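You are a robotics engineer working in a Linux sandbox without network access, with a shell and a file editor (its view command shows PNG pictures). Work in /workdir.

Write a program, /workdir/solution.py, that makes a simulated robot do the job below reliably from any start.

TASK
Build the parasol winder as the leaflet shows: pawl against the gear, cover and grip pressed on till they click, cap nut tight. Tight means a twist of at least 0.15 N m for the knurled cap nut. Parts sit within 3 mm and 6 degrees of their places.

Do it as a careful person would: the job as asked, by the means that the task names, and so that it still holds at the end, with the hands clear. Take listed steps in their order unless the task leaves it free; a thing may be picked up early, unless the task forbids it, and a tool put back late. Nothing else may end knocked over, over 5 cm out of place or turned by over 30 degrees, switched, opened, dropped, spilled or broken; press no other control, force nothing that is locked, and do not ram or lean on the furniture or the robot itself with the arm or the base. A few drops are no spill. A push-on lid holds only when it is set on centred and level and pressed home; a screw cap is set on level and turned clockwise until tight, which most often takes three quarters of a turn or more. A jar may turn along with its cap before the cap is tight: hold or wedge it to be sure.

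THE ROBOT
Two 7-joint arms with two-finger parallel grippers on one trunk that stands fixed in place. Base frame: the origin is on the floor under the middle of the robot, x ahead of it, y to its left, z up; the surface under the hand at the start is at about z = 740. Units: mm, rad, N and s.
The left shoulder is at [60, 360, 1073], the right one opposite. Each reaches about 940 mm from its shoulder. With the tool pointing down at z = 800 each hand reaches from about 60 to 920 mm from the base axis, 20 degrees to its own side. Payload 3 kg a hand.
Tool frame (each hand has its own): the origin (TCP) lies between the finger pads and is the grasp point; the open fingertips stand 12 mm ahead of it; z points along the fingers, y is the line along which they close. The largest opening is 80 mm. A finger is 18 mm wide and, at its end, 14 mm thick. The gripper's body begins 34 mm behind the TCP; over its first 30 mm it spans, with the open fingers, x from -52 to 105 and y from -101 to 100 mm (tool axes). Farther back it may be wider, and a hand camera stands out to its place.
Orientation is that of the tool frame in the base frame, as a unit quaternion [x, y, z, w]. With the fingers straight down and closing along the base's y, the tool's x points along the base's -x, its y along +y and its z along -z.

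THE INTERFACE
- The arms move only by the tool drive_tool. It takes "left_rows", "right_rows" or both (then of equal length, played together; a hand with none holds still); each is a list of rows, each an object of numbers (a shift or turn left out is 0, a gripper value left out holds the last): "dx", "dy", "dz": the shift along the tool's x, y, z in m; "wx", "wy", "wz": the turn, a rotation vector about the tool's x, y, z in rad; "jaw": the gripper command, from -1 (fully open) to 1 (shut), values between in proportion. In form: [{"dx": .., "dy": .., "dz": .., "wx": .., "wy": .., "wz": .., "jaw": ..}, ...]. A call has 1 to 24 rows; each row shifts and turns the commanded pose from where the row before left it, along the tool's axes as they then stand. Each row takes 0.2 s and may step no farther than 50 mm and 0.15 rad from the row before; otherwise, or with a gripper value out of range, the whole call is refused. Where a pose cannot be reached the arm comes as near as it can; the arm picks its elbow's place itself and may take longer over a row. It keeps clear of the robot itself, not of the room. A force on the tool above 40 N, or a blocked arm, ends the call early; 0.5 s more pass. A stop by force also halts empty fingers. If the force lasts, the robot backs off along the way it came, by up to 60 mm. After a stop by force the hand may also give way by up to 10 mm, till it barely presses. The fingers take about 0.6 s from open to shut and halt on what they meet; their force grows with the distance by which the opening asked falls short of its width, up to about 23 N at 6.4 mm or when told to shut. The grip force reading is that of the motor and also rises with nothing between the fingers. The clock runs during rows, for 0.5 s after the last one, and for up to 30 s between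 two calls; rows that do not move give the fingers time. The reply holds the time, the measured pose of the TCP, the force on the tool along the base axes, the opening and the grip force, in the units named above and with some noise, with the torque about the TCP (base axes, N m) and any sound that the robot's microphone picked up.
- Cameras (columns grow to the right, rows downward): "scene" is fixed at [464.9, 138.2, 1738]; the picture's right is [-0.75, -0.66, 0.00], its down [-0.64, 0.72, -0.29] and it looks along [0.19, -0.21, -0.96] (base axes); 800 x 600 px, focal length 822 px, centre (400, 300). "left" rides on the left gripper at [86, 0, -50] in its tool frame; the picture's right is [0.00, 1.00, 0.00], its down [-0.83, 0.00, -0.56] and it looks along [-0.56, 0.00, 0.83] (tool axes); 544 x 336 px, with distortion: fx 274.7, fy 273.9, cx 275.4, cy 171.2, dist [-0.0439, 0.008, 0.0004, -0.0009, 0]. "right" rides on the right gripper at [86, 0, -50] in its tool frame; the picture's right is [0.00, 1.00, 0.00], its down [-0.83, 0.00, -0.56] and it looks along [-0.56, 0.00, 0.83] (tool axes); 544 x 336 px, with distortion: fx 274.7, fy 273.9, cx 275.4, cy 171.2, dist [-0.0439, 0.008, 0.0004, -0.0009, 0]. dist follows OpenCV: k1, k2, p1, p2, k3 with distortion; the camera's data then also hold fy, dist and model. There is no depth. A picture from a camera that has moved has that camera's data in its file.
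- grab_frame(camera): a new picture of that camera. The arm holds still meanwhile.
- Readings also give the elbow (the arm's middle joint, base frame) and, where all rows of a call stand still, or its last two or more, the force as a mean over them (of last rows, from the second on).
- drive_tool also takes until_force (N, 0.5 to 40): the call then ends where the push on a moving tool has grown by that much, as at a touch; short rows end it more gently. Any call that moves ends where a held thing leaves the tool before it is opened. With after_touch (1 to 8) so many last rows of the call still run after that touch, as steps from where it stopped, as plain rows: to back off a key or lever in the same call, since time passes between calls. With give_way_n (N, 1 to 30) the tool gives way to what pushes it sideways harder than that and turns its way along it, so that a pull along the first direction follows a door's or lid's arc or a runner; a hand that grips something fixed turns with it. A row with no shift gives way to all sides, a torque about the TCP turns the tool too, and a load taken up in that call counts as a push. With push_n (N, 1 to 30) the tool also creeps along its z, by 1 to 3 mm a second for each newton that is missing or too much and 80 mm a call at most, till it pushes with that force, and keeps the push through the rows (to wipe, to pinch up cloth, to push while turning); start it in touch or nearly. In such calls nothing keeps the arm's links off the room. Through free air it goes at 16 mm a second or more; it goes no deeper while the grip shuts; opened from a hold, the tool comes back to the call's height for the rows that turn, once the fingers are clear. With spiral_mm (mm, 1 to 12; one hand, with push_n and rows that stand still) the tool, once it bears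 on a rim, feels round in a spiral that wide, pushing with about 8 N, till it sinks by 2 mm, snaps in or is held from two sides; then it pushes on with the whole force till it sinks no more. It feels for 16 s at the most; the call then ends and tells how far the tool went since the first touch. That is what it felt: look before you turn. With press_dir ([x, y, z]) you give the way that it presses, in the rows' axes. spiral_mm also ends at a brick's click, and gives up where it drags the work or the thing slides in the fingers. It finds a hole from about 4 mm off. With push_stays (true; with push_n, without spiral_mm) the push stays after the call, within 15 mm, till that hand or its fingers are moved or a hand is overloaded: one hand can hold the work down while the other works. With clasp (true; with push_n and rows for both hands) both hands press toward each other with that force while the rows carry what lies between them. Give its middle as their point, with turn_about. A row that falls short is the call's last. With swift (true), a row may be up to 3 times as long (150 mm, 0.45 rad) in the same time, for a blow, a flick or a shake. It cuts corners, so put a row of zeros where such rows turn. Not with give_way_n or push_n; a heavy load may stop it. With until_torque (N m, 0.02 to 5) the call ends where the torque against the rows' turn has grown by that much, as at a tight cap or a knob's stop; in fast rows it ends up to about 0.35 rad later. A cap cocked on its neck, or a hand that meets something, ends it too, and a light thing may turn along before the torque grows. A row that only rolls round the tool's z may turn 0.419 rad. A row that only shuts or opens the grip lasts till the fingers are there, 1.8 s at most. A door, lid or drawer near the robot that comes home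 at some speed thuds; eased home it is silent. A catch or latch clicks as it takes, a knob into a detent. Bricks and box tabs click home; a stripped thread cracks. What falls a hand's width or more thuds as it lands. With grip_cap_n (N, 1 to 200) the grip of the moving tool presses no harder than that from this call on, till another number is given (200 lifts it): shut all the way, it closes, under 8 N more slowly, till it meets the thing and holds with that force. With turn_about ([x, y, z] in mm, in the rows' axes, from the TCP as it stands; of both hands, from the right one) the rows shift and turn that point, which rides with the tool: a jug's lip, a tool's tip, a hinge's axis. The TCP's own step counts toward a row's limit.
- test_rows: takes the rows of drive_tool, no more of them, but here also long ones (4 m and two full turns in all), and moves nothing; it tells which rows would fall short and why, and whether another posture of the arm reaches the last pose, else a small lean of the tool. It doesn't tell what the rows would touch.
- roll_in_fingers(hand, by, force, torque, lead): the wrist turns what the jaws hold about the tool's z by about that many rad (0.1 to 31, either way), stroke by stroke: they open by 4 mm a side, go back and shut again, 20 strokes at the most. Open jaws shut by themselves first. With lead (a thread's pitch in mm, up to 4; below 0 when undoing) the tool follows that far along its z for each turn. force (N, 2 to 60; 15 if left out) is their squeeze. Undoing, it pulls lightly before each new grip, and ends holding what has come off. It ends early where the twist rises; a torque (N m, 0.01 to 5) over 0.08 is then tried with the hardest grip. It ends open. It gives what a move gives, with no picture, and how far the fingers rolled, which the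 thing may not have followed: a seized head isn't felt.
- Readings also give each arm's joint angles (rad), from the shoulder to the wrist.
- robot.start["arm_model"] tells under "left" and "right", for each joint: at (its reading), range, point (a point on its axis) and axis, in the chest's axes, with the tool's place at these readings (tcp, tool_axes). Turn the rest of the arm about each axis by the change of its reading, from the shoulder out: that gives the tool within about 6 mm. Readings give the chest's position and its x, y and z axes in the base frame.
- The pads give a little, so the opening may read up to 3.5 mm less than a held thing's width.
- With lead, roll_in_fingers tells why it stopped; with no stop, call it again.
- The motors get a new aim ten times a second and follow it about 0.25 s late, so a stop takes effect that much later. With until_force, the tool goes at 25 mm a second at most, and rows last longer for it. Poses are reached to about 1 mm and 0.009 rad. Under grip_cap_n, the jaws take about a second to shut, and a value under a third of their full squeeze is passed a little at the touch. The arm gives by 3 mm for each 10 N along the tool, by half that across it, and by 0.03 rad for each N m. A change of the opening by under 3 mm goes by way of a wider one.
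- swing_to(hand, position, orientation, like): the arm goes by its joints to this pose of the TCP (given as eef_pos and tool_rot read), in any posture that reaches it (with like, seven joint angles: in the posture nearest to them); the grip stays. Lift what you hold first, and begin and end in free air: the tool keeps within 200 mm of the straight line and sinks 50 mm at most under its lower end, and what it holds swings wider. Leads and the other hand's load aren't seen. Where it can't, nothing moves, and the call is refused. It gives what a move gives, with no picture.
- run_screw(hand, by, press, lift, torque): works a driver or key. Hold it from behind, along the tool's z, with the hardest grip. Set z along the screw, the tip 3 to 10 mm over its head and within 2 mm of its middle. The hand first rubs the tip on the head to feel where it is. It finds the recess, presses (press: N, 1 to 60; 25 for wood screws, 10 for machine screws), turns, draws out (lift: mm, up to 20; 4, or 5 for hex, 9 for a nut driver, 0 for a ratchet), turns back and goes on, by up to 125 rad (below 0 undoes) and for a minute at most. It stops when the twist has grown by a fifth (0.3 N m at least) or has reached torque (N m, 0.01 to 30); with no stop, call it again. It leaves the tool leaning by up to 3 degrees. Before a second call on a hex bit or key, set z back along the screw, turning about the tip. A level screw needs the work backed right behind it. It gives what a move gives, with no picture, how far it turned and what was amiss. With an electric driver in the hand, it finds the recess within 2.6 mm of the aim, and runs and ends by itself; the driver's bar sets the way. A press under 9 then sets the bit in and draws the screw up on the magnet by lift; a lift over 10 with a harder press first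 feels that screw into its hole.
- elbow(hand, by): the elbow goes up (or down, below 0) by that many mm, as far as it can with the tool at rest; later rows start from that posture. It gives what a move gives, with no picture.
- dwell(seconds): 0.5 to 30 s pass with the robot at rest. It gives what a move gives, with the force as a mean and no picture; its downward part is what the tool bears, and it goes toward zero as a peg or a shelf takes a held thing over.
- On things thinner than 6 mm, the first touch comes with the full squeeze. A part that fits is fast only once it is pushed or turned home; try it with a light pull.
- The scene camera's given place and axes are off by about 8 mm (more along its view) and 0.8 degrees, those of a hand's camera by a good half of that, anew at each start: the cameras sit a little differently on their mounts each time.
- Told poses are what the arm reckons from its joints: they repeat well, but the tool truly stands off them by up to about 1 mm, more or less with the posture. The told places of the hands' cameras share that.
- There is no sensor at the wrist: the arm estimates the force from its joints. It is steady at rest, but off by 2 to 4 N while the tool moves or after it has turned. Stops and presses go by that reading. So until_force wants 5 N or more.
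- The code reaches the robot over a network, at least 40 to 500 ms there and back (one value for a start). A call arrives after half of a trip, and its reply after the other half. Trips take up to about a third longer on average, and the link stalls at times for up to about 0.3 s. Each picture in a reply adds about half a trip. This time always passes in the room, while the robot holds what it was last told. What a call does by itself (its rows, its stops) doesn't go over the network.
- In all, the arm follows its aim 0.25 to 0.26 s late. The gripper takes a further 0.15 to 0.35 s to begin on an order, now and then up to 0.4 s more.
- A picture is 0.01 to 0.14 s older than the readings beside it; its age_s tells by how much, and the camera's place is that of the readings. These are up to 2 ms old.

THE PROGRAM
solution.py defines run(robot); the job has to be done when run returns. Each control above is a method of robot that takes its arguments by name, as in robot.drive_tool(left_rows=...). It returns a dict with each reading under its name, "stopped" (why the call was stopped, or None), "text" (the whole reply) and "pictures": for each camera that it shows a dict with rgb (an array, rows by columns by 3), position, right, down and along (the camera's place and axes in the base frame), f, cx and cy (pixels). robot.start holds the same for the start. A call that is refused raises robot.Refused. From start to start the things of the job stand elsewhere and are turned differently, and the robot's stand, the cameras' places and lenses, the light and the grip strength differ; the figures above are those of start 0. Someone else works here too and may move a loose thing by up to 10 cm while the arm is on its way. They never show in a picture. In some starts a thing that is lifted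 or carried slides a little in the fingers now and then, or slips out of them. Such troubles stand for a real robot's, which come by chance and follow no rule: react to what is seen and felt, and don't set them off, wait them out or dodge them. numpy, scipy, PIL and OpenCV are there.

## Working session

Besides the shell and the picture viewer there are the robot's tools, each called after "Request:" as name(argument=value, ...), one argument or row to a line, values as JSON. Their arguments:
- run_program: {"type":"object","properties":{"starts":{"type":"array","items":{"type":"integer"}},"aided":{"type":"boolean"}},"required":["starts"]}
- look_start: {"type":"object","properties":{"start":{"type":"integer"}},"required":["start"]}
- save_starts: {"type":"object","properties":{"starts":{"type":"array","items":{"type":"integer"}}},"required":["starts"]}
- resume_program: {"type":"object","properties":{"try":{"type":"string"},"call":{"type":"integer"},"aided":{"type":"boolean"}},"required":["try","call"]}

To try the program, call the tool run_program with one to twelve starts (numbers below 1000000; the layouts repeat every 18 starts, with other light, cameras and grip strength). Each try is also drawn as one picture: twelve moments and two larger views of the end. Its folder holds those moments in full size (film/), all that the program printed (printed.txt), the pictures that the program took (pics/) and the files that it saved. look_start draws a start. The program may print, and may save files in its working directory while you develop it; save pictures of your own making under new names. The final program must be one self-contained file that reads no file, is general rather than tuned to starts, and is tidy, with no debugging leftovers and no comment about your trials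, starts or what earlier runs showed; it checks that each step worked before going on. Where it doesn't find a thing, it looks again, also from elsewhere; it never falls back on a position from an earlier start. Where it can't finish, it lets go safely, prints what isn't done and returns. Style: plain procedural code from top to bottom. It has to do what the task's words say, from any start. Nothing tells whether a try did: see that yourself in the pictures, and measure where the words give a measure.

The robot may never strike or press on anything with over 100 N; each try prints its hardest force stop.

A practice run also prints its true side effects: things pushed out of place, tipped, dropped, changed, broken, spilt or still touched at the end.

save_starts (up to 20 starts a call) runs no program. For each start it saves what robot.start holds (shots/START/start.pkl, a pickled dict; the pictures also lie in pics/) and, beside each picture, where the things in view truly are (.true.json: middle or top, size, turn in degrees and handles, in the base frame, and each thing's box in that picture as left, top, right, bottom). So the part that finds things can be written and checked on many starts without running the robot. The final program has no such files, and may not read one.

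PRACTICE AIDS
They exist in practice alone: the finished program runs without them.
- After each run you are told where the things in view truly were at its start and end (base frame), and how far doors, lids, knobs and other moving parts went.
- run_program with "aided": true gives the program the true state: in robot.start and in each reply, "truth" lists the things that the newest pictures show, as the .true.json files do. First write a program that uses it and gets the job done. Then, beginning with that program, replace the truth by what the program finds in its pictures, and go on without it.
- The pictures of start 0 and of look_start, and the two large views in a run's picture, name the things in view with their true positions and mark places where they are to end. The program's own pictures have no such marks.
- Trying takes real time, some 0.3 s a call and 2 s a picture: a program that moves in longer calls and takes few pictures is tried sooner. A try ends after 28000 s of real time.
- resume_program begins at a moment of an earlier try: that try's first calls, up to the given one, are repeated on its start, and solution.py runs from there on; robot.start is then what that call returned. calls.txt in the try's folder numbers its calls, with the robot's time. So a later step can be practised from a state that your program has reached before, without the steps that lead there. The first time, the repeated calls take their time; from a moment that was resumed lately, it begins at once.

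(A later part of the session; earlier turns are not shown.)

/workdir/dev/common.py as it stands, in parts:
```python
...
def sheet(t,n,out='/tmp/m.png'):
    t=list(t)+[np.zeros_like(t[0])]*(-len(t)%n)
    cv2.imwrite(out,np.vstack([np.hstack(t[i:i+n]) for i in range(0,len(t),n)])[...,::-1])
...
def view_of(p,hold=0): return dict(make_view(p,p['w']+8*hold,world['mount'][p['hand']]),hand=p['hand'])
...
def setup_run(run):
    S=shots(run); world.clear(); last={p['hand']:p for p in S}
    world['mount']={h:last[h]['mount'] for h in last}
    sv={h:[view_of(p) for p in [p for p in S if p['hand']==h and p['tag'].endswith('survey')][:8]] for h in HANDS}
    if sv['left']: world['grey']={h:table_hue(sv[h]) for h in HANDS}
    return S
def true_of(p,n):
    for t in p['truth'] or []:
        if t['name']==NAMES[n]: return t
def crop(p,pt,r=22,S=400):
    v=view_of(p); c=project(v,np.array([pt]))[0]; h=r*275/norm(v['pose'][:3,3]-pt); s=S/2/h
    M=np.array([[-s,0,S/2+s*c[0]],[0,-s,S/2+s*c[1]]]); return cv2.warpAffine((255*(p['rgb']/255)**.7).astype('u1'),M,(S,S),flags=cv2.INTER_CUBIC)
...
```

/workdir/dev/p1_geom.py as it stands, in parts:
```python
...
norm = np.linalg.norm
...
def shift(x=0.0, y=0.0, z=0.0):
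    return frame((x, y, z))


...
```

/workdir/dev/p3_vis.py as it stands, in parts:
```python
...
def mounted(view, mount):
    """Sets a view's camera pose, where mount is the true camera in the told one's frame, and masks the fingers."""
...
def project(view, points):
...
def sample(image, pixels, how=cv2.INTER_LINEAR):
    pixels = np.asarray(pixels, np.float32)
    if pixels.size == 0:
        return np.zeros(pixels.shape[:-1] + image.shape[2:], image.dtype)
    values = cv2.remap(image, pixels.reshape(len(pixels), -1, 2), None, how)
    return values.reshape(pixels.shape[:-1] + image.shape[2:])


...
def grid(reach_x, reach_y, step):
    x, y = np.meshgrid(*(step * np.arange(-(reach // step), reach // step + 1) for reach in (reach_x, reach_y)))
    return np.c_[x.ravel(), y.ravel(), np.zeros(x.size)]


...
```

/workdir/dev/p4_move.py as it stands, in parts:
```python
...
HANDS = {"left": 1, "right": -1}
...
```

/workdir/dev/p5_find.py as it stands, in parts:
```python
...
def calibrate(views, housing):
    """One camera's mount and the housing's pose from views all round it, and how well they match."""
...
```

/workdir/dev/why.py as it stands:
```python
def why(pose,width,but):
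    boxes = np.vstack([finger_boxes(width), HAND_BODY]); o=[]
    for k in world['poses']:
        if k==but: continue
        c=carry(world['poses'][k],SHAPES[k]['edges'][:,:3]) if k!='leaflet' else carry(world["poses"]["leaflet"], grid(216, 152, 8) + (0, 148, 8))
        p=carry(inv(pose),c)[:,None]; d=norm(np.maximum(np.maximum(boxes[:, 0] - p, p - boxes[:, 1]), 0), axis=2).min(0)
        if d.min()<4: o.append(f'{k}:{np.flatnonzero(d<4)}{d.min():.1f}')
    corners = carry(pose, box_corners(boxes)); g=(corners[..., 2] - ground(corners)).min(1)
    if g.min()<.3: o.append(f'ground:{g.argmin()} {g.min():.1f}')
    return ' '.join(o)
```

```bash
cd /workdir; cat dev/dbg.py dev/mk.py dev/common.py dev/sum dev/show; ls -la runs/019_start22 runs/019_start27; tail -n 3 runs/019_start27/calls.txt; head -c 1500 runs/019_start21/printed.txt; sed -n 120,135p runs/019_start21/calls.txt
```

```text
import pickle,time,traceback
NAMES={'bush':'small white bush','spindle':'winder spindle','spool':'cord spool','gear':'brass ratchet gear','pawl':'red pawl','spacer':'spacer sleeve','cover':'beige winder cover','crank':'crank arm','nut':'knurled cap nut','grip':'grey crank grip'}
SH=[]; JL=[]; STACK=[]; world['T']={}; world['n']=0; world['part']=None
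np.set_printoptions(precision=2,suppress=True,linewidth=300)
def L(P):
    P=inv(world['poses']['housing'])@P
    return f'{P[:3,3].round(1)} yaw {np.degrees(yaw_of(P)):.1f} lean {np.degrees(np.arcsin(P[:2,2].clip(-1,1))).round(1)}'
def D(P): return f'{P[:3,3].round(1)} {np.degrees(turn_of(P)).round(1)}'
def tr(n):
    t=world['T'].get(NAMES.get(n)); c=world['T'].get('winder housing')
    if not t or not c: return ''
    c=c['centre']
    return f"<{n} {-(t['centre'][1]-c[1]):.0f},{t['centre'][0]-c[0]:.0f} z{t['foot_top_z'][0]-751:.0f} y{(t['yaw']+90)%360:.0f} t{t.get('tilt')}>"
def say(*a): print(' '.join(' '.join(str(x) for x in a).split()),flush=True)
def hook(name,after=None,before=None):
    f=globals().get(name)
    if f is None: return
    def g(*a,**k):
        if before: before(*a,**k)
        STACK.append(name)
        try: r=f(*a,**k)
        finally: STACK.pop()
        if after: after(r,*a,**k)
        return r
    g.__name__=name; globals()[name]=g
def on_command(r,name,**k):
    world['n']+=1
    if 'left_elbow' in r: JL.append((world['n'],name,'/'.join(STACK),{h:(tool(h),reading(h,'elbow'),reading(h,'joint angles'),reading(h,'ft_force'),reading(h,'moment'),float(reading(h,'gripper_width'))) for h in HANDS},r['time_s']))
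    for t in r.get('truth') or []:
        o=world['T'].get(t['name'])
        if o and t['name']!=NAMES.get(world['part']) and norm(np.subtract(o['centre'],t['centre']))>4: say('!! MOVED',t['name'],o['centre'],t['centre'],t.get('tilt'),'call',world['n'],STACK)
        world['T'][t['name']]=t
    if name=='grab_frame':
        h=k['camera']; p=dict(r['pictures'][h]); p.update(tag='/'.join(STACK),part=world['part'],hand=h,n=world['n'],truth=r.get('truth'),w=float(reading(h,'gripper_width')),mount=world['mount'][h],poses=dict(world['poses'])); SH.append(p); return
    h='left' if 'left_rows' in k or k.get('hand')=='left' else 'right'
    x=[l[:110] for l in r['text'].split('\n') if l and not l.startswith(('stops so far','hardest press','left_','right_','chest','time_s','left joints','right joints'))]
    if x or 'push_n' in k or name=='roll_in_fingers':
        say('  #',world['n'],[s for s in STACK if s!='drive'][-2:],h[0],carry(inv(world['poses'].get('housing',np.eye(4))),tool(h)[:3,3]).round(1),'F',reading(h,'ft_force'),'w',reading(h,'gripper_width'),x, *(('Fr',reading('right','ft_force'),'M',reading('left','moment')) if name=='roll_in_fingers' else ()))
hook('command',on_command)
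def on_part(n,*a): world['part']=n
def snapshot(n):
    say('==',n,'call',world['n'],'t',world['reply']['time_s'])
    pickle.dump({k:v for k,v in world.items() if k not in('robot','reply')}|{'start':{k:v for k,v in world['robot'].start.items() if k in('arm_model','chest position','chest axes')}},open(f"w{world['n']}.pkl",'wb'))
hook('fit',before=snapshot)
for n in ('turn_into_place','tighten','line_up'): hook(n,before=lambda *a,n=n:snapshot(n))
hook('calibrate',lambda r,*a:say('calib',r[1][:3,3],round(np.degrees(yaw_of(r[1])),2),round(r[2],2)))
hook('find_leaflet',lambda r,*a:say('leaflet',r is not None and L(r)))
hook('detect',lambda r,v,n:say('detect',n,r and L(r[0][1]@shift(*SHAPES[n]['middle'])),world.pop('sc',''),tr(n)))
hook('search',lambda r,v,n,*a:world.setdefault('sc',[]).append(float(round(r[0],2))) if 'detect' in STACK else say(' search',n,len(v),round(r[0],2),L(r[1]@shift(*SHAPES[n]['middle'])),tr(n)))
hook('agreement',lambda r,*a:world.update(ag=round(r,2)))
hook('take_hold',lambda r,m,*a:say(' grasped',D(inv(world['poses'][m['name']]@m['grasp'])@tool(m['hand'])),'w',reading(m['hand'],'gripper_width'),'ag',world['ag']),lambda m,*a:(on_part(m['name']),say(' pick',m['name'],m['hand'],'fit' if m.get('fitting') else 'aside','z',m['grasp'][2,3].round(),'pitch',tilt_of(m['grasp']@DOWN).round(2),'yaws',*[np.degrees(wrist_yaw(m['hand'],p@m['grasp'])).round() for p in(world['poses'][m['name']],m['goal'])],'open',round(m['opening']-m['width']))))
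hook('pose_in_hand',lambda r,v,n,h:(SH[-1].update(held=h),say(' inhand',(r@shift(*SHAPES[n]['middle'])-h@shift(*SHAPES[n]['middle']))[:3,3].round(1),np.degrees(turn_of(r@inv(h))).round(1),'ag',round(agreement([v],SHAPES[n],v['tool']@r),2),L(v['tool']@r@shift(*SHAPES[n]['middle'][:2])),tr(n))))
hook('pose_on_winder',lambda r,v,n,s:world.update(pw=(round(r[0],2),len(v),L(r[1]))))
hook('inspect',lambda r,h,n,*a:say(' CHECK',n,round(r,1),*world['pw'],tr(n),*((L(world['poses']['spindle']@shift(z=74)),tr('spindle')) if 'spindle' in world['fitted'] and n not in('nut','grip') else ()),tr('gear') if n=='pawl' else ''))
for n in 'insert press put_down let_go swivel brace_crank locate survey find_winder rise travel swing clear_hands pick_up'.split(): hook(n)
def on_drive(r,h,rows,**k):
    if STACK[-2:-1]==['tighten'] or STACK[-1:]==['tighten']:
        y=carry(inv(world['housing']['right']),tool('right')[:3,3])[1]
        if 'wz' in rows[0] and 'dx' not in rows[0]: world['tw'].append(float(round(world['y0']-y,1)))
        elif rows[0].get('jaw')==1: world['y0']=y; world.setdefault('tw',[])
hook('drive',on_drive)
hook('rise',before=lambda h:world.get('tw') and say(' twists',len(world['tw']),*world.pop('tw')))
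STEPS=tuple((globals()[s.__name__],n) for s,n in STEPS)
_run=run
def run(robot):
    t0=time.time()
    try: _run(robot)
    except Exception: say(traceback.format_exc())
    say('elbows',[int(max(HANDS[h]*j[3][h][1][1] for j in JL)) for h in HANDS],'maxF',max((round(norm(j[3][h][3])),j[0]) for j in JL for h in HANDS))
    say('END',len(world['fitted']),world['clicked'],*[tr(n) for n in ORDER],round(time.time()-t0))
    pickle.dump(SH,open('shots.pkl','wb')); pickle.dump(JL,open('joints.pkl','wb')); print('\n'*3000)
#!/usr/bin/env python3
"""mk.py [final] | [snapshot.pkl experiment.py]"""
import sys,glob,base64,zlib
s=''.join(open(f).read() for f in sorted(glob.glob('/workdir/dev/p[1-9]_*.py')))
a=sys.argv[1:]
if a!=['final']:
    s+=open('/workdir/dev/dbg.py').read()
    if a:
        s+='\nimport base64,zlib\nSNAP=pickle.loads(zlib.decompress(base64.b64decode(%r)))\n'%base64.b64encode(zlib.compress(open(a[0],'rb').read()))
        s+=open(a[1]).read()
        s+='''
class Proxy:
    def __init__(s,r,st): s.r=r; s.start=dict(r.start,**st)
    def __getattr__(s,n): return getattr(s.r,n)
def _run(robot):
    st=SNAP.pop('start'); world.update({'held':None,'clicked':{'cover'}&set(SNAP['fitted']),'surveys':1,'pressed':None}); world.update(SNAP); world.update(robot=Proxy(robot,st),reply=robot.start)
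    world['aim']={h:tool(h) for h in HANDS}
    experiment()
'''
open('/workdir/solution.py','w').write(s)
compile(s,'solution.py','exec')
import pickle,sys,glob,json,time,os
for f in sorted(glob.glob('/workdir/dev/p[0-9]*.py')): exec(compile(open(f).read(),f,'exec'))
np.set_printoptions(precision=2,suppress=True,linewidth=190)
DATA={int(d.split('start')[1]):d for d in sorted(glob.glob('/workdir/runs/006*')+glob.glob('/workdir/runs/007*'))}
def load(s):
    sh=pickle.load(open(DATA[s]+'/shots.pkl','rb'))
    T={t['name']:t for p in sh for t in p['truth']}
    return sh,T
def overlay(v,shape,T,S=300,g=.7,others=(),pad=8):
    pts,px,n,o=seen_edges(v,shape,T,others)
    if len(px)==0: return np.zeros((S,S,3),np.uint8)
    c=(px.min(0)+px.max(0))/2; h=np.ptp(px,axis=0).max()/2+pad; s=S/2/h
    M=np.array([[-s,0,S/2+s*c[0]],[0,-s,S/2+s*c[1]]])
    a=cv2.warpAffine((255*(v['rgb']/255)**g).astype('u1'),M,(S,S),flags=cv2.INTER_CUBIC)
    for p,oo in zip(px@M[:,:2].T+M[:,2],o): cv2.circle(a,(int(p[0]*8),int(p[1]*8)),5,(0,255,0) if oo else (255,0,255),-1,cv2.LINE_AA,3)
    return a
def sheet(t,n,out='/tmp/m.png'):
    t=list(t)+[np.zeros_like(t[0])]*(-len(t)%n)
    cv2.imwrite(out,np.vstack([np.hstack(t[i:i+n]) for i in range(0,len(t),n)])[...,::-1])
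def label(a,s):
    a=np.ascontiguousarray(a); cv2.putText(a,s,(2,12),0,.42,(0,0,0),3); cv2.putText(a,s,(2,12),0,.42,(255,255,0),1); return a
NAMES={'bush':'small white bush','spindle':'winder spindle','spool':'cord spool','gear':'brass ratchet gear','pawl':'red pawl','spacer':'spacer sleeve','cover':'beige winder cover','crank':'crank arm','nut':'knurled cap nut','grip':'grey crank grip'}
class RB:
    def __init__(s,st): s.start=st
def snap(run,n):
    W=pickle.load(open(f'/workdir/runs/{run}/w{n}.pkl','rb')); world.clear(); world.update(W); world['robot']=RB(W['start'])
def shots(run):
    sh=pickle.load(open(f'/workdir/runs/{run}/shots.pkl','rb')); M={p['hand']:p['mount'] for p in sh}
    return sh
def view_of(p,hold=0): return dict(make_view(p,p['w']+8*hold,world['mount'][p['hand']]),hand=p['hand'])
def L(P):
    P=inv(world['poses']['housing'])@P
    return f'{P[:3,3].round(1)} yaw {np.degrees(yaw_of(P)):.1f} lean {np.degrees(np.arcsin(P[:2,2].clip(-1,1))).round(1)}'
def setup_run(run):
    S=shots(run); world.clear(); last={p['hand']:p for p in S}
    world['mount']={h:last[h]['mount'] for h in last}
    sv={h:[view_of(p) for p in [p for p in S if p['hand']==h and p['tag'].endswith('survey')][:8]] for h in HANDS}
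    if sv['left']: world['grey']={h:table_hue(sv[h]) for h in HANDS}
    return S
def true_of(p,n):
    for t in p['truth'] or []:
        if t['name']==NAMES[n]: return t
def crop(p,pt,r=22,S=400):
    v=view_of(p); c=project(v,np.array([pt]))[0]; h=r*275/norm(v['pose'][:3,3]-pt); s=S/2/h
    M=np.array([[-s,0,S/2+s*c[0]],[0,-s,S/2+s*c[1]]]); return cv2.warpAffine((255*(p['rgb']/255)**.7).astype('u1'),M,(S,S),flags=cv2.INTER_CUBIC)
def surveys_of(S):
    out=[];cur=[]
    for p in S:
        if p['tag'].endswith('survey'):
            if cur and cur[-1]['hand']=='right' and p['hand']=='left': out.append(cur);cur=[]
            cur.append(p)
        elif cur: out.append(cur);cur=[]
    return out+([cur] if cur else [])
#!/bin/bash
for d in runs/$1*; do r=$(basename $d); echo "## $r"; dev/show $r | grep -a "Trying\|Stopped\|Not parked\|could not\|Traceback\|Error\|twists\|^END\|elbows\|pop\|thud\|crack\|out of reach\|blocked\|above 40" | sed -E 's/<(bush|spool|gear|spacer) [^>]*t[012]> //g; s/(twists [0-9]+) .*(( [-0-9.]+){7})$/\1 ..\2/' | uniq -c | sed -E 's/^ *1 //' | cut -c1-${2:-230}; done
#!/bin/bash
grep -v '^$' runs/$1/printed.txt | sed -E "s/stopped in row [0-9]+ \((left|right) hand\): //g; s/the force on the tool changed by as much as was asked[^']*/TOUCH/; s/it sank and bears again[^']*/SANK/; s/the (left|right) tool went since the first touch/went/; s/'//g"
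runs/019_start22:
total 1448
drwxr-xr-x  4 agent agent    4096 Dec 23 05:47 .
drwxr-xr-x 52 agent agent    4096 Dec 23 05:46 ..
-rw-r--r--  1 agent agent    2448 Jan  1  1970 calls.txt
drwxr-xr-x  2 agent agent    4096 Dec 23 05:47 film
-rw-r--r--  1 agent agent 1381419 Jan  1  1970 film.png
drwxr-xr-x  2 agent agent    4096 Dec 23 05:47 pics
-rw-r--r--  1 agent agent      40 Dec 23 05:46 printed.txt
-rw-r--r--  1 agent agent   73524 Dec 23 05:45 solution.py

runs/019_start27:
total 1444
drwxr-xr-x  4 agent agent    4096 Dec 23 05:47 .
drwxr-xr-x 52 agent agent    4096 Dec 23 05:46 ..
-rw-r--r--  1 agent agent    2456 Jan  1  1970 calls.txt
drwxr-xr-x  2 agent agent    4096 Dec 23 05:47 film
-rw-r--r--  1 agent agent 1376820 Jan  1  1970 film.png
drwxr-xr-x  2 agent agent    4096 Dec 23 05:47 pics
-rw-r--r--  1 agent agent      40 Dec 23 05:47 printed.txt
-rw-r--r--  1 agent agent   73524 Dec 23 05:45 solution.py
122 173.6 s drive_tool
123 174.9 s dwell
124 175.2 s grab_frame
calib [610.81 21.01 751.71] -89.99 0.43
calib [611.14 19.52 752.32] -90.79 0.35
leaflet [ 71.3 177.7 -10.7] yaw 1.8 lean [ 1.6 -60.1]
detect cover [-229.3 124.7 20.8] yaw 152.5 lean [-0. -0.3] [0.48] <cover -226,129 z0 y152 t0>
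detect spool [ 22.5 -97.4 5.5] yaw 139.3 lean [ 2.1 -31.2] [0.32] <spool 21,-98 z-14 y32 t28>
detect gear [198.9 -78.3 2.9] yaw 117.7 lean [ 0. -0.] [0.24] <gear 196,-80 z0 y298 t0>
detect pawl [217.7 46.8 4.2] yaw 157.3 lean [ 0. -0.] [0.34] <pawl 215,45 z0 y160 t0>
detect crank [ 55.8 102.1 12.7] yaw -27.7 lean [-0.1 0. ] [0.4] <crank 58,102 z0 y332 t0>
detect nut [149.8 14. 6.4] yaw 95.0 lean [-0. 0.] [0.3, 0.05, 0.14, 0.11] <nut 149,12 z0 y280 t0>
detect bush [-100.6 -104.2 -1.8] yaw 92.7 lean [-0. -0.] [0.43] <bush -101,-102 z-11 y136 t0>
detect spindle [271.1 10.2 42. ] yaw 110.7 lean [-0.2 0. ] [0.31, 0.18, 0.11, 0.08, 0.08] <spindle 269,9 z0 y174 t0>
detect grip [284.6 75.8 20. ] yaw 91.1 lean [0. 0.] [0.18, 0.32, 0.0, 0.05, 0.15] <grip 283,74 z0 y200 t0>
detect spacer [-152. -82.9 7. ] yaw 87.6 lean [-0. -0.] [0.44, 0.0, 0.12, 0.16, 0.15, 0.2] <spacer -152,-80 z0 y106 t0>
== bush call 123 t 145.3
search bush 2 0.64 [-100.9 -102.4 -1.5] yaw 90.6 lean [-0. -0.] <bush -101,-102 z-11 y136 t0>
pick bush left fit z 24.0 pitch 0.0 yaws -62.0 -77.0 open 14
grasped [0.1 0.3 0.3] [-0.3 0.2 -0. ] w 22.8 ag 0.59
inhand [-0.5 -0.3 -0.1] [ 0. 0.1 -0.2] ag 0.44 [-18. 0.2 70.6] yaw 75.4 lean [-0.3 0.4] <bush -19,0 z70 y120 t0>
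# 154 ['fit', 'insert'] l [-17.9120 142.8 s swing_to
121 144.2 s drive_tool
122 145.3 s dwell
123 145.4 s grab_frame
124 176.8 s drive_tool
125 178.8 s swing_to
126 180.6 s swing_to
127 182.3 s swing_to
128 183.7 s swing_to
129 185.4 s swing_to
130 187.2 s drive_tool
131 188.3 s dwell
132 188.4 s grab_frame
133 190.3 s drive_tool
134 192.7 s swing_to
135 194.5 s drive_tool
```

```bash
cd /workdir; for d in runs/01[3-9]*; do r=$(basename $d); dev/show $r | grep -a -B3 -A4 "slipped" | grep -a "slipped\|thud\|left the\|leaves\|detect\|pick" | cut -c1-210 | sed "s/^/$r /"; done | head -90
```

```text
017_start20 pick spindle left fit z 60.0 pitch 0.35 yaws -199.0 -90.0 open 14
017_start20 # 208 [rise, drive] l [-61.6 130.4 192.5] F [0.9 1.2 0. ] w 0.0 [the held thing left the tool; the commanded pose is now the measured one]
017_start20 Trying again: the spindle slipped in or from the fingers.
017_start20 detect spindle False [0.17, 0.09, 0.09, 0.18, 0.13, 0.08] <spindle -103,146 z-11 y262 t96>
017_start20 detect cover [-222.9 139.4 19.3] yaw 11.1 lean [ 0.1 -0. ] [0.43] <cover -221,141 z0 y10 t0>
017_start20 detect spool [-241.3 12. 8.5] yaw 146.9 lean [-0.1 0.1] [0.52] <spool -241,15 z0 y214 t0>
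017_start20 pick cover left aside z 46.0 pitch 0.17 yaws -80.0 -90.0 open 14
017_start20 # 484 [rise, drive] l [-225.4 141. 194.2] F [-1.9 1.3 0.1] w 0.0 [heard: thud, the held thing left the tool; the commanded pose is now the measured one]
017_start20 Trying again: the cover slipped in or from the fingers.
017_start20 pick crank right aside z 26.0 pitch 0.35 yaws 193.0 111.0 open 14
019_start18 pick bush right fit z 23.0 pitch 0.35 yaws 151.0 225.0 open 14
019_start18 # 162 [rise, rise] r [ -51.6 -149.6 192.5] F [ 1.1 -1.7 1.4] w 0.0 [heard: thud, the held thing left the tool; the commanded pose is now the measured one]
019_start18 Trying again: the bush slipped in or from the fingers.
019_start18 detect bush [-111.1 -272.6 0. ] yaw 158.1 lean [20.5 62.2] [0.37, 0.11, 0.16] <bush -112,-272 z-18 y328 t70>
019_start18 pick gear right fit z 16.0 pitch 0.0 yaws 67.0 75.0 open 14
019_start18 # 440 [insert, travel] r [ 17.9 -9.2 194.1] F [0.3 0.3 0.1] w 0.0 [the held thing left the tool; the commanded pose is now the measured one]
019_start18 Trying again: the gear slipped in or from the fingers.
019_start18 detect gear [ 258.4 -319.5 -7. ] yaw 113.5 lean [-0. 0.] [0.35] <gear 257,-319 z-11 y353 t0>
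019_start18 pick grip right fit z 26.0 pitch 0.0 yaws 52.0 4.0 open 14
019_start18 # 1043 [rise, rise] r [249.3 99.2 193.9] F [-1.1 -0.2 -0.7] w 0.0 [the held thing left the tool; the commanded pose is now the measured one]
019_start18 Trying again: the grip slipped in or from the fingers.
019_start18 detect grip [248.9 100.1 18.7] yaw 89.9 lean [ 0. -0.1] [0.13, 0.5] <grip 249,98 z0 y125 t0>
019_start18 pick grip right fit z 26.0 pitch 0.0 yaws 52.0 3.0 open 14
019_start18 # 1168 [insert, travel] r [ 41.6 3.3 174.6] F [2.6 3.5 0.3] w 0.0 [heard: thud, the held thing left the tool; the commanded pose is now the measured one]
019_start18 Trying again: the grip slipped in or from the fingers.
019_start18 detect grip [ 63.9 126.8 12. ] yaw -0.7 lean [ -0.7 -88.9] [0.48, 0.11, 0.37, 0.13, 0.47, 0.12] <grip 65,127 z-1 y0 t90>
019_start18 pick grip right aside z 33.0 pitch 1.4 yaws 179.0 63.0 open 14
019_start18 # 1315 [put_down, travel] r [ 9. -26.4 193.7] F [-1.7 -1.7 2.9] w 0.0 [heard: thud, the held thing left the tool; the commanded pose is now the measured one]
019_start18 Trying again: the grip slipped in or from the fingers.
019_start18 detect grip [-126.7 201.5 -1.5] yaw -74.4 lean [-74. -15.6] [0.4, 0.38, 0.36, 0.15, 0.13, 0.2] <grip -126,204 z-16 y100 t90>
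019_start19 pick spacer left fit z 16.0 pitch 0.0 yaws -89.0 -88.0 open 14
019_start19 # 397 [insert, travel] l [-76.1 2.6 192.8] F [ 0.7 -0.9 0.8] w 0.0 [heard: thud, the held thing left the tool; the commanded pose is now the measured one]
019_start19 Trying again: the spacer slipped in or from the fingers.
019_start19 detect spacer [-184.9 0.6 8.3] yaw 91.5 lean [ 0. -0.] [0.49, 0.23, 0.21, 0.13, 0.13] <spacer -186,3 z0 y252 t0>
019_start20 pick pawl right fit z 14.0 pitch 0.0 yaws -56.0 138.0 open 14
019_start20 # 337 [insert, travel] r [ 56.7 26.8 192.4] F [-1.4 0.3 -2.3] w 0.0 [heard: thud, the held thing left the tool; the commanded pose is now the measured one]
019_start20 Trying again: the pawl slipped in or from the fingers.
019_start20 detect pawl [300. -76.3 -6.8] yaw 73.1 lean [0. 0.] [0.01, 0.02, 0.02, 0.01] <pawl 81,43 z12 y146 t0>
019_start20 detect cover [-223.9 139.2 21.3] yaw 11.1 lean [ 0. -0.2] [0.41] <cover -221,141 z0 y10 t0>
019_start28 pick crank right fit z 16.0 pitch 0.0 yaws -86.0 90.0 open 14
019_start28 # 540 [rise, rise] r [346.7 21.1 192.7] F [0.9 1.2 0.9] w 0.0 [heard: thud, the held thing left the tool; the commanded pose is now the measured one]
019_start28 Trying again: the crank slipped in or from the fingers.
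019_start28 detect crank [364.2 -94.8 4.2] yaw 11.8 lean [0. 0.] [0.06, 0.22, 0.07] <crank 360,-90 z-14 y17 t90>
019_start33 pick spindle left fit z 60.0 pitch 0.0 yaws -95.0 -90.0 open 14
019_start33 # 191 [rise, rise] l [-37.1 116.4 193.4] F [0.6 0.9 0.7] w 0.0 [heard: thud, the held thing left the tool; the commanded pose is now the measured one]
019_start33 Trying again: the spindle slipped in or from the fingers.
019_start33 detect spindle [-99.2 134. 9.2] yaw -90.4 lean [-85.5 0.5] [0.39, 0.08, 0.38, 0.12, 0.11, 0.16] <spindle -99,134 z-7 y89 t96>
019_start33 pick gear right fit z 16.0 pitch 0.0 yaws 75.0 75.0 open 14
019_start33 # 486 [rise, rise] r [245.1 -44.4 192.6] F [-0.9 0.9 -0.1] w 0.0 [the held thing left the tool; the commanded pose is now the measured one]
019_start33 Trying again: the gear slipped in or from the fingers.
019_start33 detect gear [245.2 -41.5 4.7] yaw 128.2 lean [0. 0.] [0.47] <gear 245,-41 z0 y188 t0>
```

```bash
cd /workdir; cat dev/t12.py dev/t10.py dev/t11.py; free -m; nproc
```

```text
exec(open('dev/t4.py').read().split("if __name__")[0])
exec(open('dev/why.py').read())
rng=np.random.default_rng(int(sys.argv[2])); n=sys.argv[1]; from collections import Counter; C=Counter()
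for s in range(18):
  for k in range(int(sys.argv[3])):
    H=setup(s); world['fitted']=list(ORDER[:ORDER.index(n)])
    for m in world['fitted']: world['poses'][m]=H@SEATS[m][0]
    c0=carry(world['poses'][n],SHAPES[n]['middle']); tree=spatial.KDTree(obstacles(n,'board'))
    while True:
        c=c0+np.r_[rng.normal(0,35,2),0]; tilts=TOPPLED[n][:1] if len(sys.argv)<5 else [float(sys.argv[4])]
        P_=set_down(n,turn(z=rng.uniform(0,7))@turn(x=tilts[0])@turn(z=rng.uniform(0,7)),c,ground(c)); pts=carry(P_,SHAPES[n]['edges'][:,:3])
        loc=carry(inv(H),pts)
        if tree.query(pts)[0].min()>3 and (pts[:,2]-ground(pts)).min()>-1.6 and np.ptp(ground(pts))==0 and not (abs(loc[:,:2])<(100,55)).all(1).any() and loc[:,1].max()<215: break
    world['poses'][n]=P_; t0=time.time(); chain=[]
    for _ in range(5):
        mv=plan_move(n); who=n
        if not mv:
            who=in_the_way(n); mv=who and plan_move(who)
        if not mv: chain.append('NONE'); break
        if mv['fitting']: chain.append('fit' if n!='spindle' else 'fit%.1f'%tilt_of(mv['grasp']@DOWN)); break
        g=mv['goal']; mid=carry(g,SHAPES[who]['middle']); chain.append(('lay' if tilt_of(g)>1 else 'stand') if who==n else 'aside')
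        world['poses'][who]=g if tilt_of(g)>1 else set_down(who,turn(z=yaw_of(g)),mid,ground(mid))
    C[' '.join(chain)]+=1
    if not chain[-1].startswith('fit'):
        cl=obstacles(n); G=[(g,w) for g,w,c in grasps(n,np.radians(range(-170,181,10))) if (P_@g)[2,2]<-.4]; ok=[g for g,w in G if clearance(P_@g,w+6,cl)>1.5]
        print('  clear',len(ok),'reach',sum(in_reach(h,P_@g) for g in ok for h in HANDS),sum(in_reach(h,P_@g,travel_pose(P_@g)) for g in ok for h in HANDS),'base',c.round(),'leaf',L(world['poses']['leaflet'])[:32],Counter(' '.join(x.split(':')[0] for x in why(P_@g,w+6,n).split() if ':' in x) for g,w in G).most_common(6))
        print(s,chain,L(P_@shift(*SHAPES[n]['middle'])),round(time.time()-t0),flush=True)
print(n,C)
exec(open('dev/common.py').read())
t=[]
for r,n,k in (('017_start20','spindle',3),('017_start29','grip',4),('017_start23','grip',4)):
    S=setup_run(r)
    for sv in surveys_of(S)[-k:]:
        world['poses']=dict(surveys_of(S)[-k][-1]['poses']); V=[without_board_edges(view_of(p)) for p in sv]
        c=np.array([true_of(p,n) for p in sv if true_of(p,n)][-1]['centre'],float)
        pl=likely_places(V,n,20); d=norm(pl[:,:2]-c[:2],axis=1)
        near=best_views(V,n,c); sc,P=search(near,n,c,8)
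        t0=time.time(); D=detect(V,n)
        print(r,len(V),'true score',round(sc,2),L(P@shift(*SHAPES[n]['middle'])),colour_of(near,n,P),'| found',[(float(round(s,2)),int(norm(carry(D,SHAPES[n]['middle'])-c))) for s,D in D],round(time.time()-t0),flush=True)
        t+=[overlay(v,SHAPES[n],P,200,pad=25) for v in near[:3]]
sheet(t,9)
exec(open('dev/common.py').read())
R={}
for r in sys.argv[1:]:
    S=setup_run(r); i=0
    while i<len(S)-1:
        if S[i]['tag'].endswith('locate') and S[i+1]['tag'].endswith('locate'):
            g=S[i:i+2]; world['poses']=dict(g[0]['poses']); V=[without_board_edges(view_of(p)) for p in g]
            loose=[n for n in ORDER if n in world['poses']]
            n=min(loose,key=lambda n:sum(norm(project(v,carry(world['poses'][n],[SHAPES[n]['middle']]))[0]-v['centre']) for v in V))
            known=world['poses'].pop(n); c=carry(known,SHAPES[n]['middle']); t=true_of(g[1],n)
            ok=t and norm(c-t['centre'])<8
            for m in {n}|({'grip','spacer','nut','bush'} if n in('grip','spacer','nut','bush','spindle') else set()):
                sc,P=search(V,m,c,9,HAND_SHADOW,[known]*(m==n)); R.setdefault((n if ok else 'none',m),[]).append(round(sc,2))
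            i+=2
        else: i+=1
for k in sorted(R): print(k,np.sort(R[k]))
               total        used        free      shared  buff/cache   available
Mem:            3984         329        3485          13         399        3655
Swap:              0           0           0
2
```

```bash
cd /workdir; export OMP_NUM_THREADS=1 OPENBLAS_NUM_THREADS=1; cat > /tmp/a.py <<'E'
exec(open('dev/common.py').read())
t=[]
for r,n in (('019_start20','pawl'),('019_start18','grip'),('019_start28','crank')):
    S=setup_run(r)
    c=np.array([true_of(p,n) for p in S if true_of(p,n)][-1]['centre'],float)
    print(r,[true_of(p,n) for p in S if true_of(p,n)][-1])
    V=[]
    for p in S[-(70 if n!='grip' else 40):]:
        v=view_of(p)
        if sample(v['free'],project(v,c+grid(20,20,20)),cv2.INTER_NEAREST).all(): V.append((norm(v['pose'][:3,3]-c),p['n'],p,v['pose'][:3,3]))
    V.sort(key=lambda e:e[0]); U=[]
    for e in V:
        if all(norm(e[3]-u[3])>30 for u in U): U.append(e)
    t+=[crop(e[2],c,70,330) for e in U[:4]]
    del S
sheet(t,4)
E
python3 /tmp/a.py
```

```text
019_start20 {'name': 'red pawl', 'centre': [753.0, -111.0, 767.0], 'size': [30.0, 14.0, 9.0], 'yaw': 56.0, 'tilt': 0, 'foot_top_z': [763.0, 772.0]}
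019_start18 {'name': 'grey crank grip', 'centre': [864.0, 97.0, 751.0], 'size': [23.0, 23.0, 38.0], 'yaw': 10.0, 'tilt': 90, 'foot_top_z': [735.0, 767.0]}
019_start28 {'name': 'crank arm', 'centre': [520.0, -340.0, 751.0], 'size': [81.0, 24.0, 28.0], 'yaw': -73.0, 'tilt': 90, 'foot_top_z': [737.0, 764.0]}
```

View /tmp/m.png

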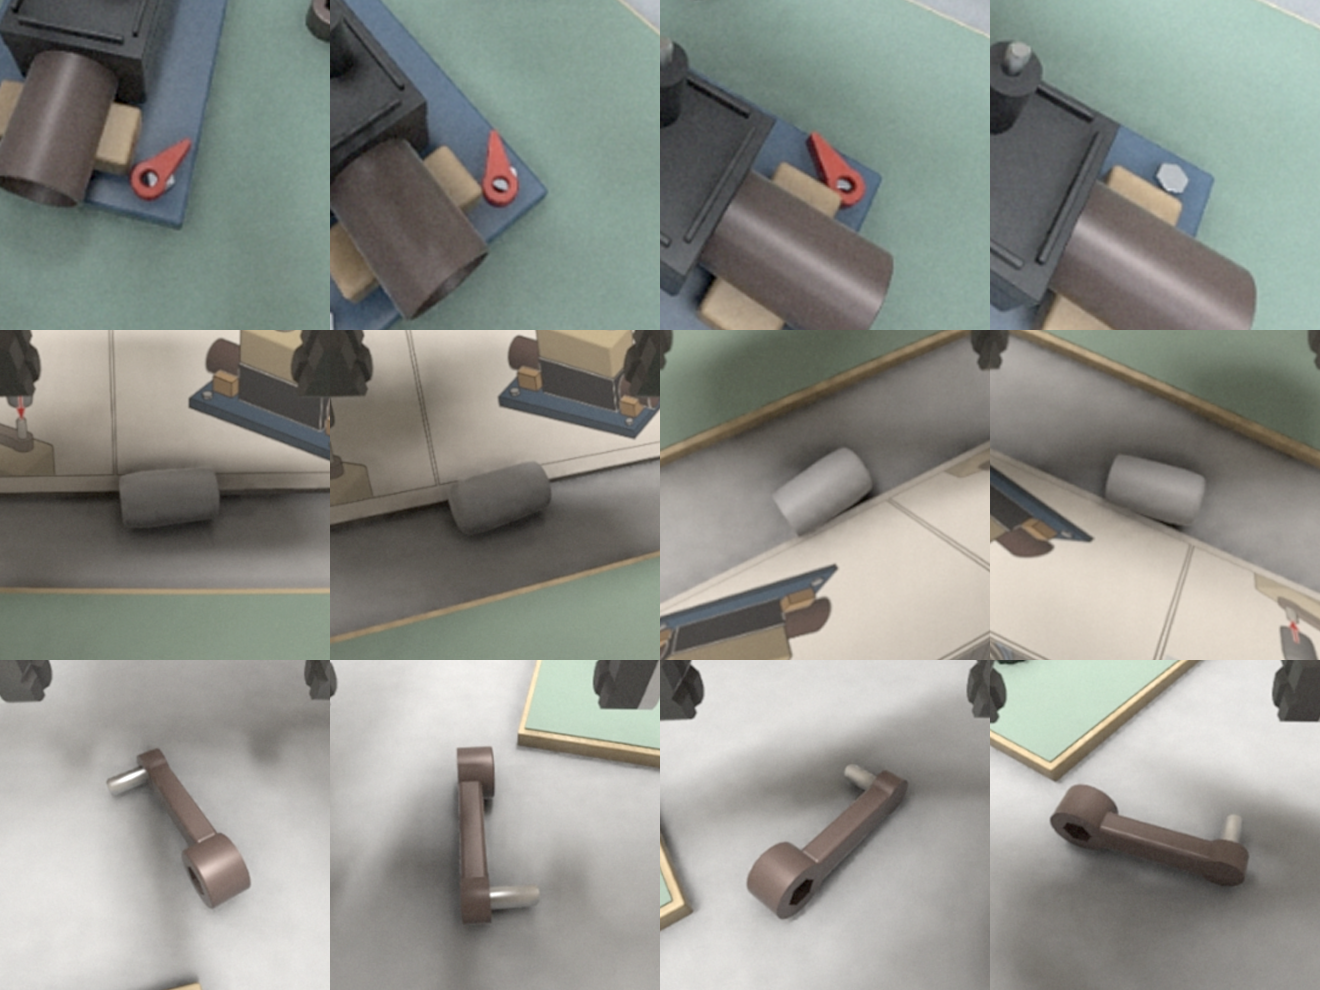

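View /workdir/start0/pics/000_scene.png

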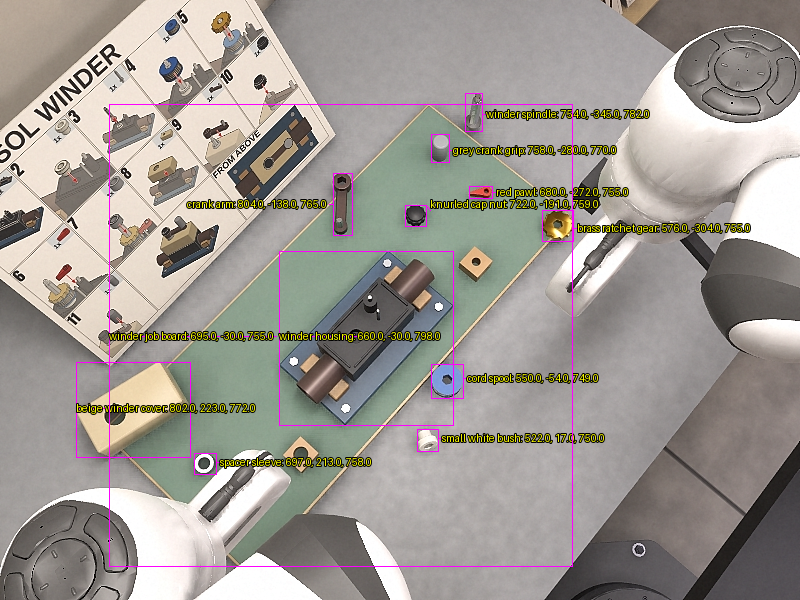

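```bash
cd /workdir; export OMP_NUM_THREADS=1 OPENBLAS_NUM_THREADS=1; cp -r dev /tmp/dev_019; cat > dev/t13.py <<'E'
exec(open('dev/common.py').read())
import tracemalloc
S=setup_run('019_start21'); H=S[-1]['poses']['housing']
for h in HANDS:
    P=[p for p in S if p['tag']=='find_winder' and p['hand']==h]
    tracemalloc.start(); V=[view_of(p) for p in P]; a=tracemalloc.get_traced_memory(); t0=time.time()
    m,Hh,q=calibrate([mounted(v,np.eye(4)) for v in V],shift(4,-5,1)@H)
    print(len(V),'views MB',a[0]>>20,'peak MB',tracemalloc.get_traced_memory()[1]>>20,Hh[:3,3],q,time.time()-t0); tracemalloc.stop()
E
python3 dev/t13.py; cat dev/sub.py dev/t4.py | head -60; dev/show 019_start26 | grep -a -A16 "== crank" | cut -c1-260
```

```text
5 views MB 32 peak MB 203 [610.82  21.01 751.71] 0.4253662300620782 5.549023389816284
5 views MB 32 peak MB 204 [611.13  19.52 752.34] 0.34909224899327496 5.762997388839722
def sub(f,*pairs):
    f='/workdir/dev/'+f; s=open(f).read()
    for a,b in zip(pairs[::2],pairs[1::2]):
        assert a in s,a
        s=s.replace(a,b)
    open(f,'w').write(s)
def redef(f,name,text):
    import re
    f='/workdir/dev/'+f; s=open(f).read(); a=s.index('def '+name+'('); m=re.search(r'\n\n\n(?=\S)',s[a:])
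    open(f,'w').write(s[:a]+text.strip('\n')+(s[a+m.start():] if m else '\n'))
exec(open('dev/common.py').read())
P={**pickle.load(open('dev/partsA.pkl','rb')),**pickle.load(open('dev/partsB.pkl','rb'))}
class R: pass
def setup(s):
    T={}
    for f in glob.glob(f'shots/{s}/pics/*.true.json')+glob.glob(f'shots/{s+18}/pics/*.true.json'):
        j=json.load(open(f))
        for t in (j if isinstance(j,list) else [v for v in j.values() if isinstance(v,list) and v and isinstance(v[0],dict)][0] if any(isinstance(v,list) and v and isinstance(v[0],dict) for v in j.values()) else []): T.setdefault(t['name'],t)
    r=R(); r.start=pickle.load(open(f'shots/{s}/start.pkl','rb')); world.update(robot=r,done=[])
    H=shift(*T['winder housing']['centre'][:2],751.3)@turn(z=-np.pi/2); world['poses']={n:H for n in FIXED}
    l=T.get('winder leaflet')
    world['poses']['leaflet']=shift(*l['centre'])@turn(z=np.radians(l['yaw']))@shift(0,-100,-132)@turn(x=LEAFLET_SLOPE) if l else H@shift(0,200,-10)@turn(x=LEAFLET_SLOPE)
    for n in ORDER:
        t=T[NAMES[n]]; c=np.array(t['centre'],float); z=H[2,3]-10.6*(c[2]-SHAPES[n]['middle'][2]<745)
        world['poses'][n]=P[s][n] if s in P else set_down(n,turn(z=np.radians(t['yaw'])),c,z)
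    return H
if __name__=='__main__':
  for s in map(int,sys.argv[1:]):
    H=setup(s); o=[]; t0=time.time()
    for n in ORDER:
        seat,entry,free=SEATS[n]
        pl=plan_fitting(n)
        if pl is None:
            pl=plan_setting_down(n)
            if pl is None: o.append(f'{n} NONE {world["poses"][n][:3,3]} {np.degrees(yaw_of(world["poses"][n])):.0f}')
            else:
                h,g,goal=pl['hand'],pl['grasp'],pl['goal']; op=pl['opening']-pl['width']; Q=world['poses'][n]
                o.append(f'STAGE {n} z{g[2,3]-12:.0f} {h[0]} p{tilt_of(g@DOWN):.1f} pick {tilt_of(Q@g@DOWN):.1f} o{op:.0f} rest{tilt_of(goal):.1f} {goal[:2,3].round()}'); world['poses'][n]=set_down(n,turn(z=yaw_of(goal)),carry(goal,SHAPES[n]['middle']),ground(goal[:3,3])); pl=plan_fitting(n)
                if pl is None: o.append('STILL NONE')
        if pl:
            h,g,goal=pl['hand'],pl['grasp'],pl['goal']; op=pl['opening']-pl['width']; Q=world['poses'][n]; k=len(outlooks(h,carry(Q,SHAPES[n]['middle']),wrist_yaw(h,Q@g)))
            if k<2 or tilt_of(g@DOWN)>.05 or op<9 or n=='crank': o.append(f'{n[:3]} z{g[2,3]-12:.0f} {h[0]} p{tilt_of(g@DOWN):.1f} y{np.degrees(wrist_yaw(h,goal@g)):.0f} o{op:.0f}'.replace(' p0.0','').replace(' o14','')+(' VIEWS%d'%k if k<2 else ''))
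        world['poses'][n]=H@seat
    print(s,' | '.join(o),round(time.time()-t0),flush=True)
== crank call 545 t 981.9
search crank 2 0.57 [294.8 171.9 2.7] yaw -176.2 lean [-0.1 0. ] <crank 295,172 z-11 y184 t0>
pick crank right fit z 16.0 pitch 0.0 yaws -86.0 90.0 open 14
grasped [0.1 0. 0.2] [-0. 0.3 0.3] w 22.8 ag 0.56
inhand [-2.3 -1. 0.9] [ 0. -0.2 -1.4] ag 0.34 [ 9.1 1.5 142.6] yaw 2.0 lean [-0.1 0.1] <crank 11,2 z143 y1 t1>
# 578 [fit, insert] r [-15.5 -0. 137.3] F [-0.6 0.5 -1.1] w 22.8 [TOUCH]
# 579 [insert, press] r [-18.7 3. 122.8] F [-2.6 -1.5 6.5] w 22.8 [went: [3.4, 2.8, 0.1], heard: pop]
CHECK crank -0.2 0.55 2 [-18.3 1.3 106.8] yaw 0.6 lean [1.9 0.2] <crank 11,2 z104 y1 t3> [-17.9 1. 121.9] yaw 0.2 lean [-0. 0.4] <spindle -18,1 z47 y61 t0>
== nut call 592 t 1092.0
search nut 2 0.54 [160.1 40.1 4. ] yaw 108.0 lean [-0.2 0.7] <nut 160,40 z0 y180 t0>
search nut 4 0.54 [160. 40.1 7.3] yaw 108.1 lean [-0. 0.] <nut 160,40 z0 y180 t0>
pick nut right fit z 14.0 pitch 0.0 yaws 108.0 36.0 open 14
grasped [-0.2 -0.3 0.2] [ 0. -0. 0.] w 24.7 ag 0.52
inhand [-0.9 -0.8 -0.4] [ 0. 0.3 -0.6] ag 0.45 [-19.1 3.5 145. ] yaw 36.5 lean [-0.3 0.2] <nut -19,3 z144 y108 t0>
# 632 [fit, insert] r [-17.4 -0. 144.3] F [0. 0.8 1.4] w 24.7 [TOUCH]
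CHECK nut 7.4 0.51 2 [-16.8 0.6 130.4] yaw -0.8 lean [-0.2 0.1] <nut -17,1 z130 y108 t0>
== tighten call 642 t 1185.4
```

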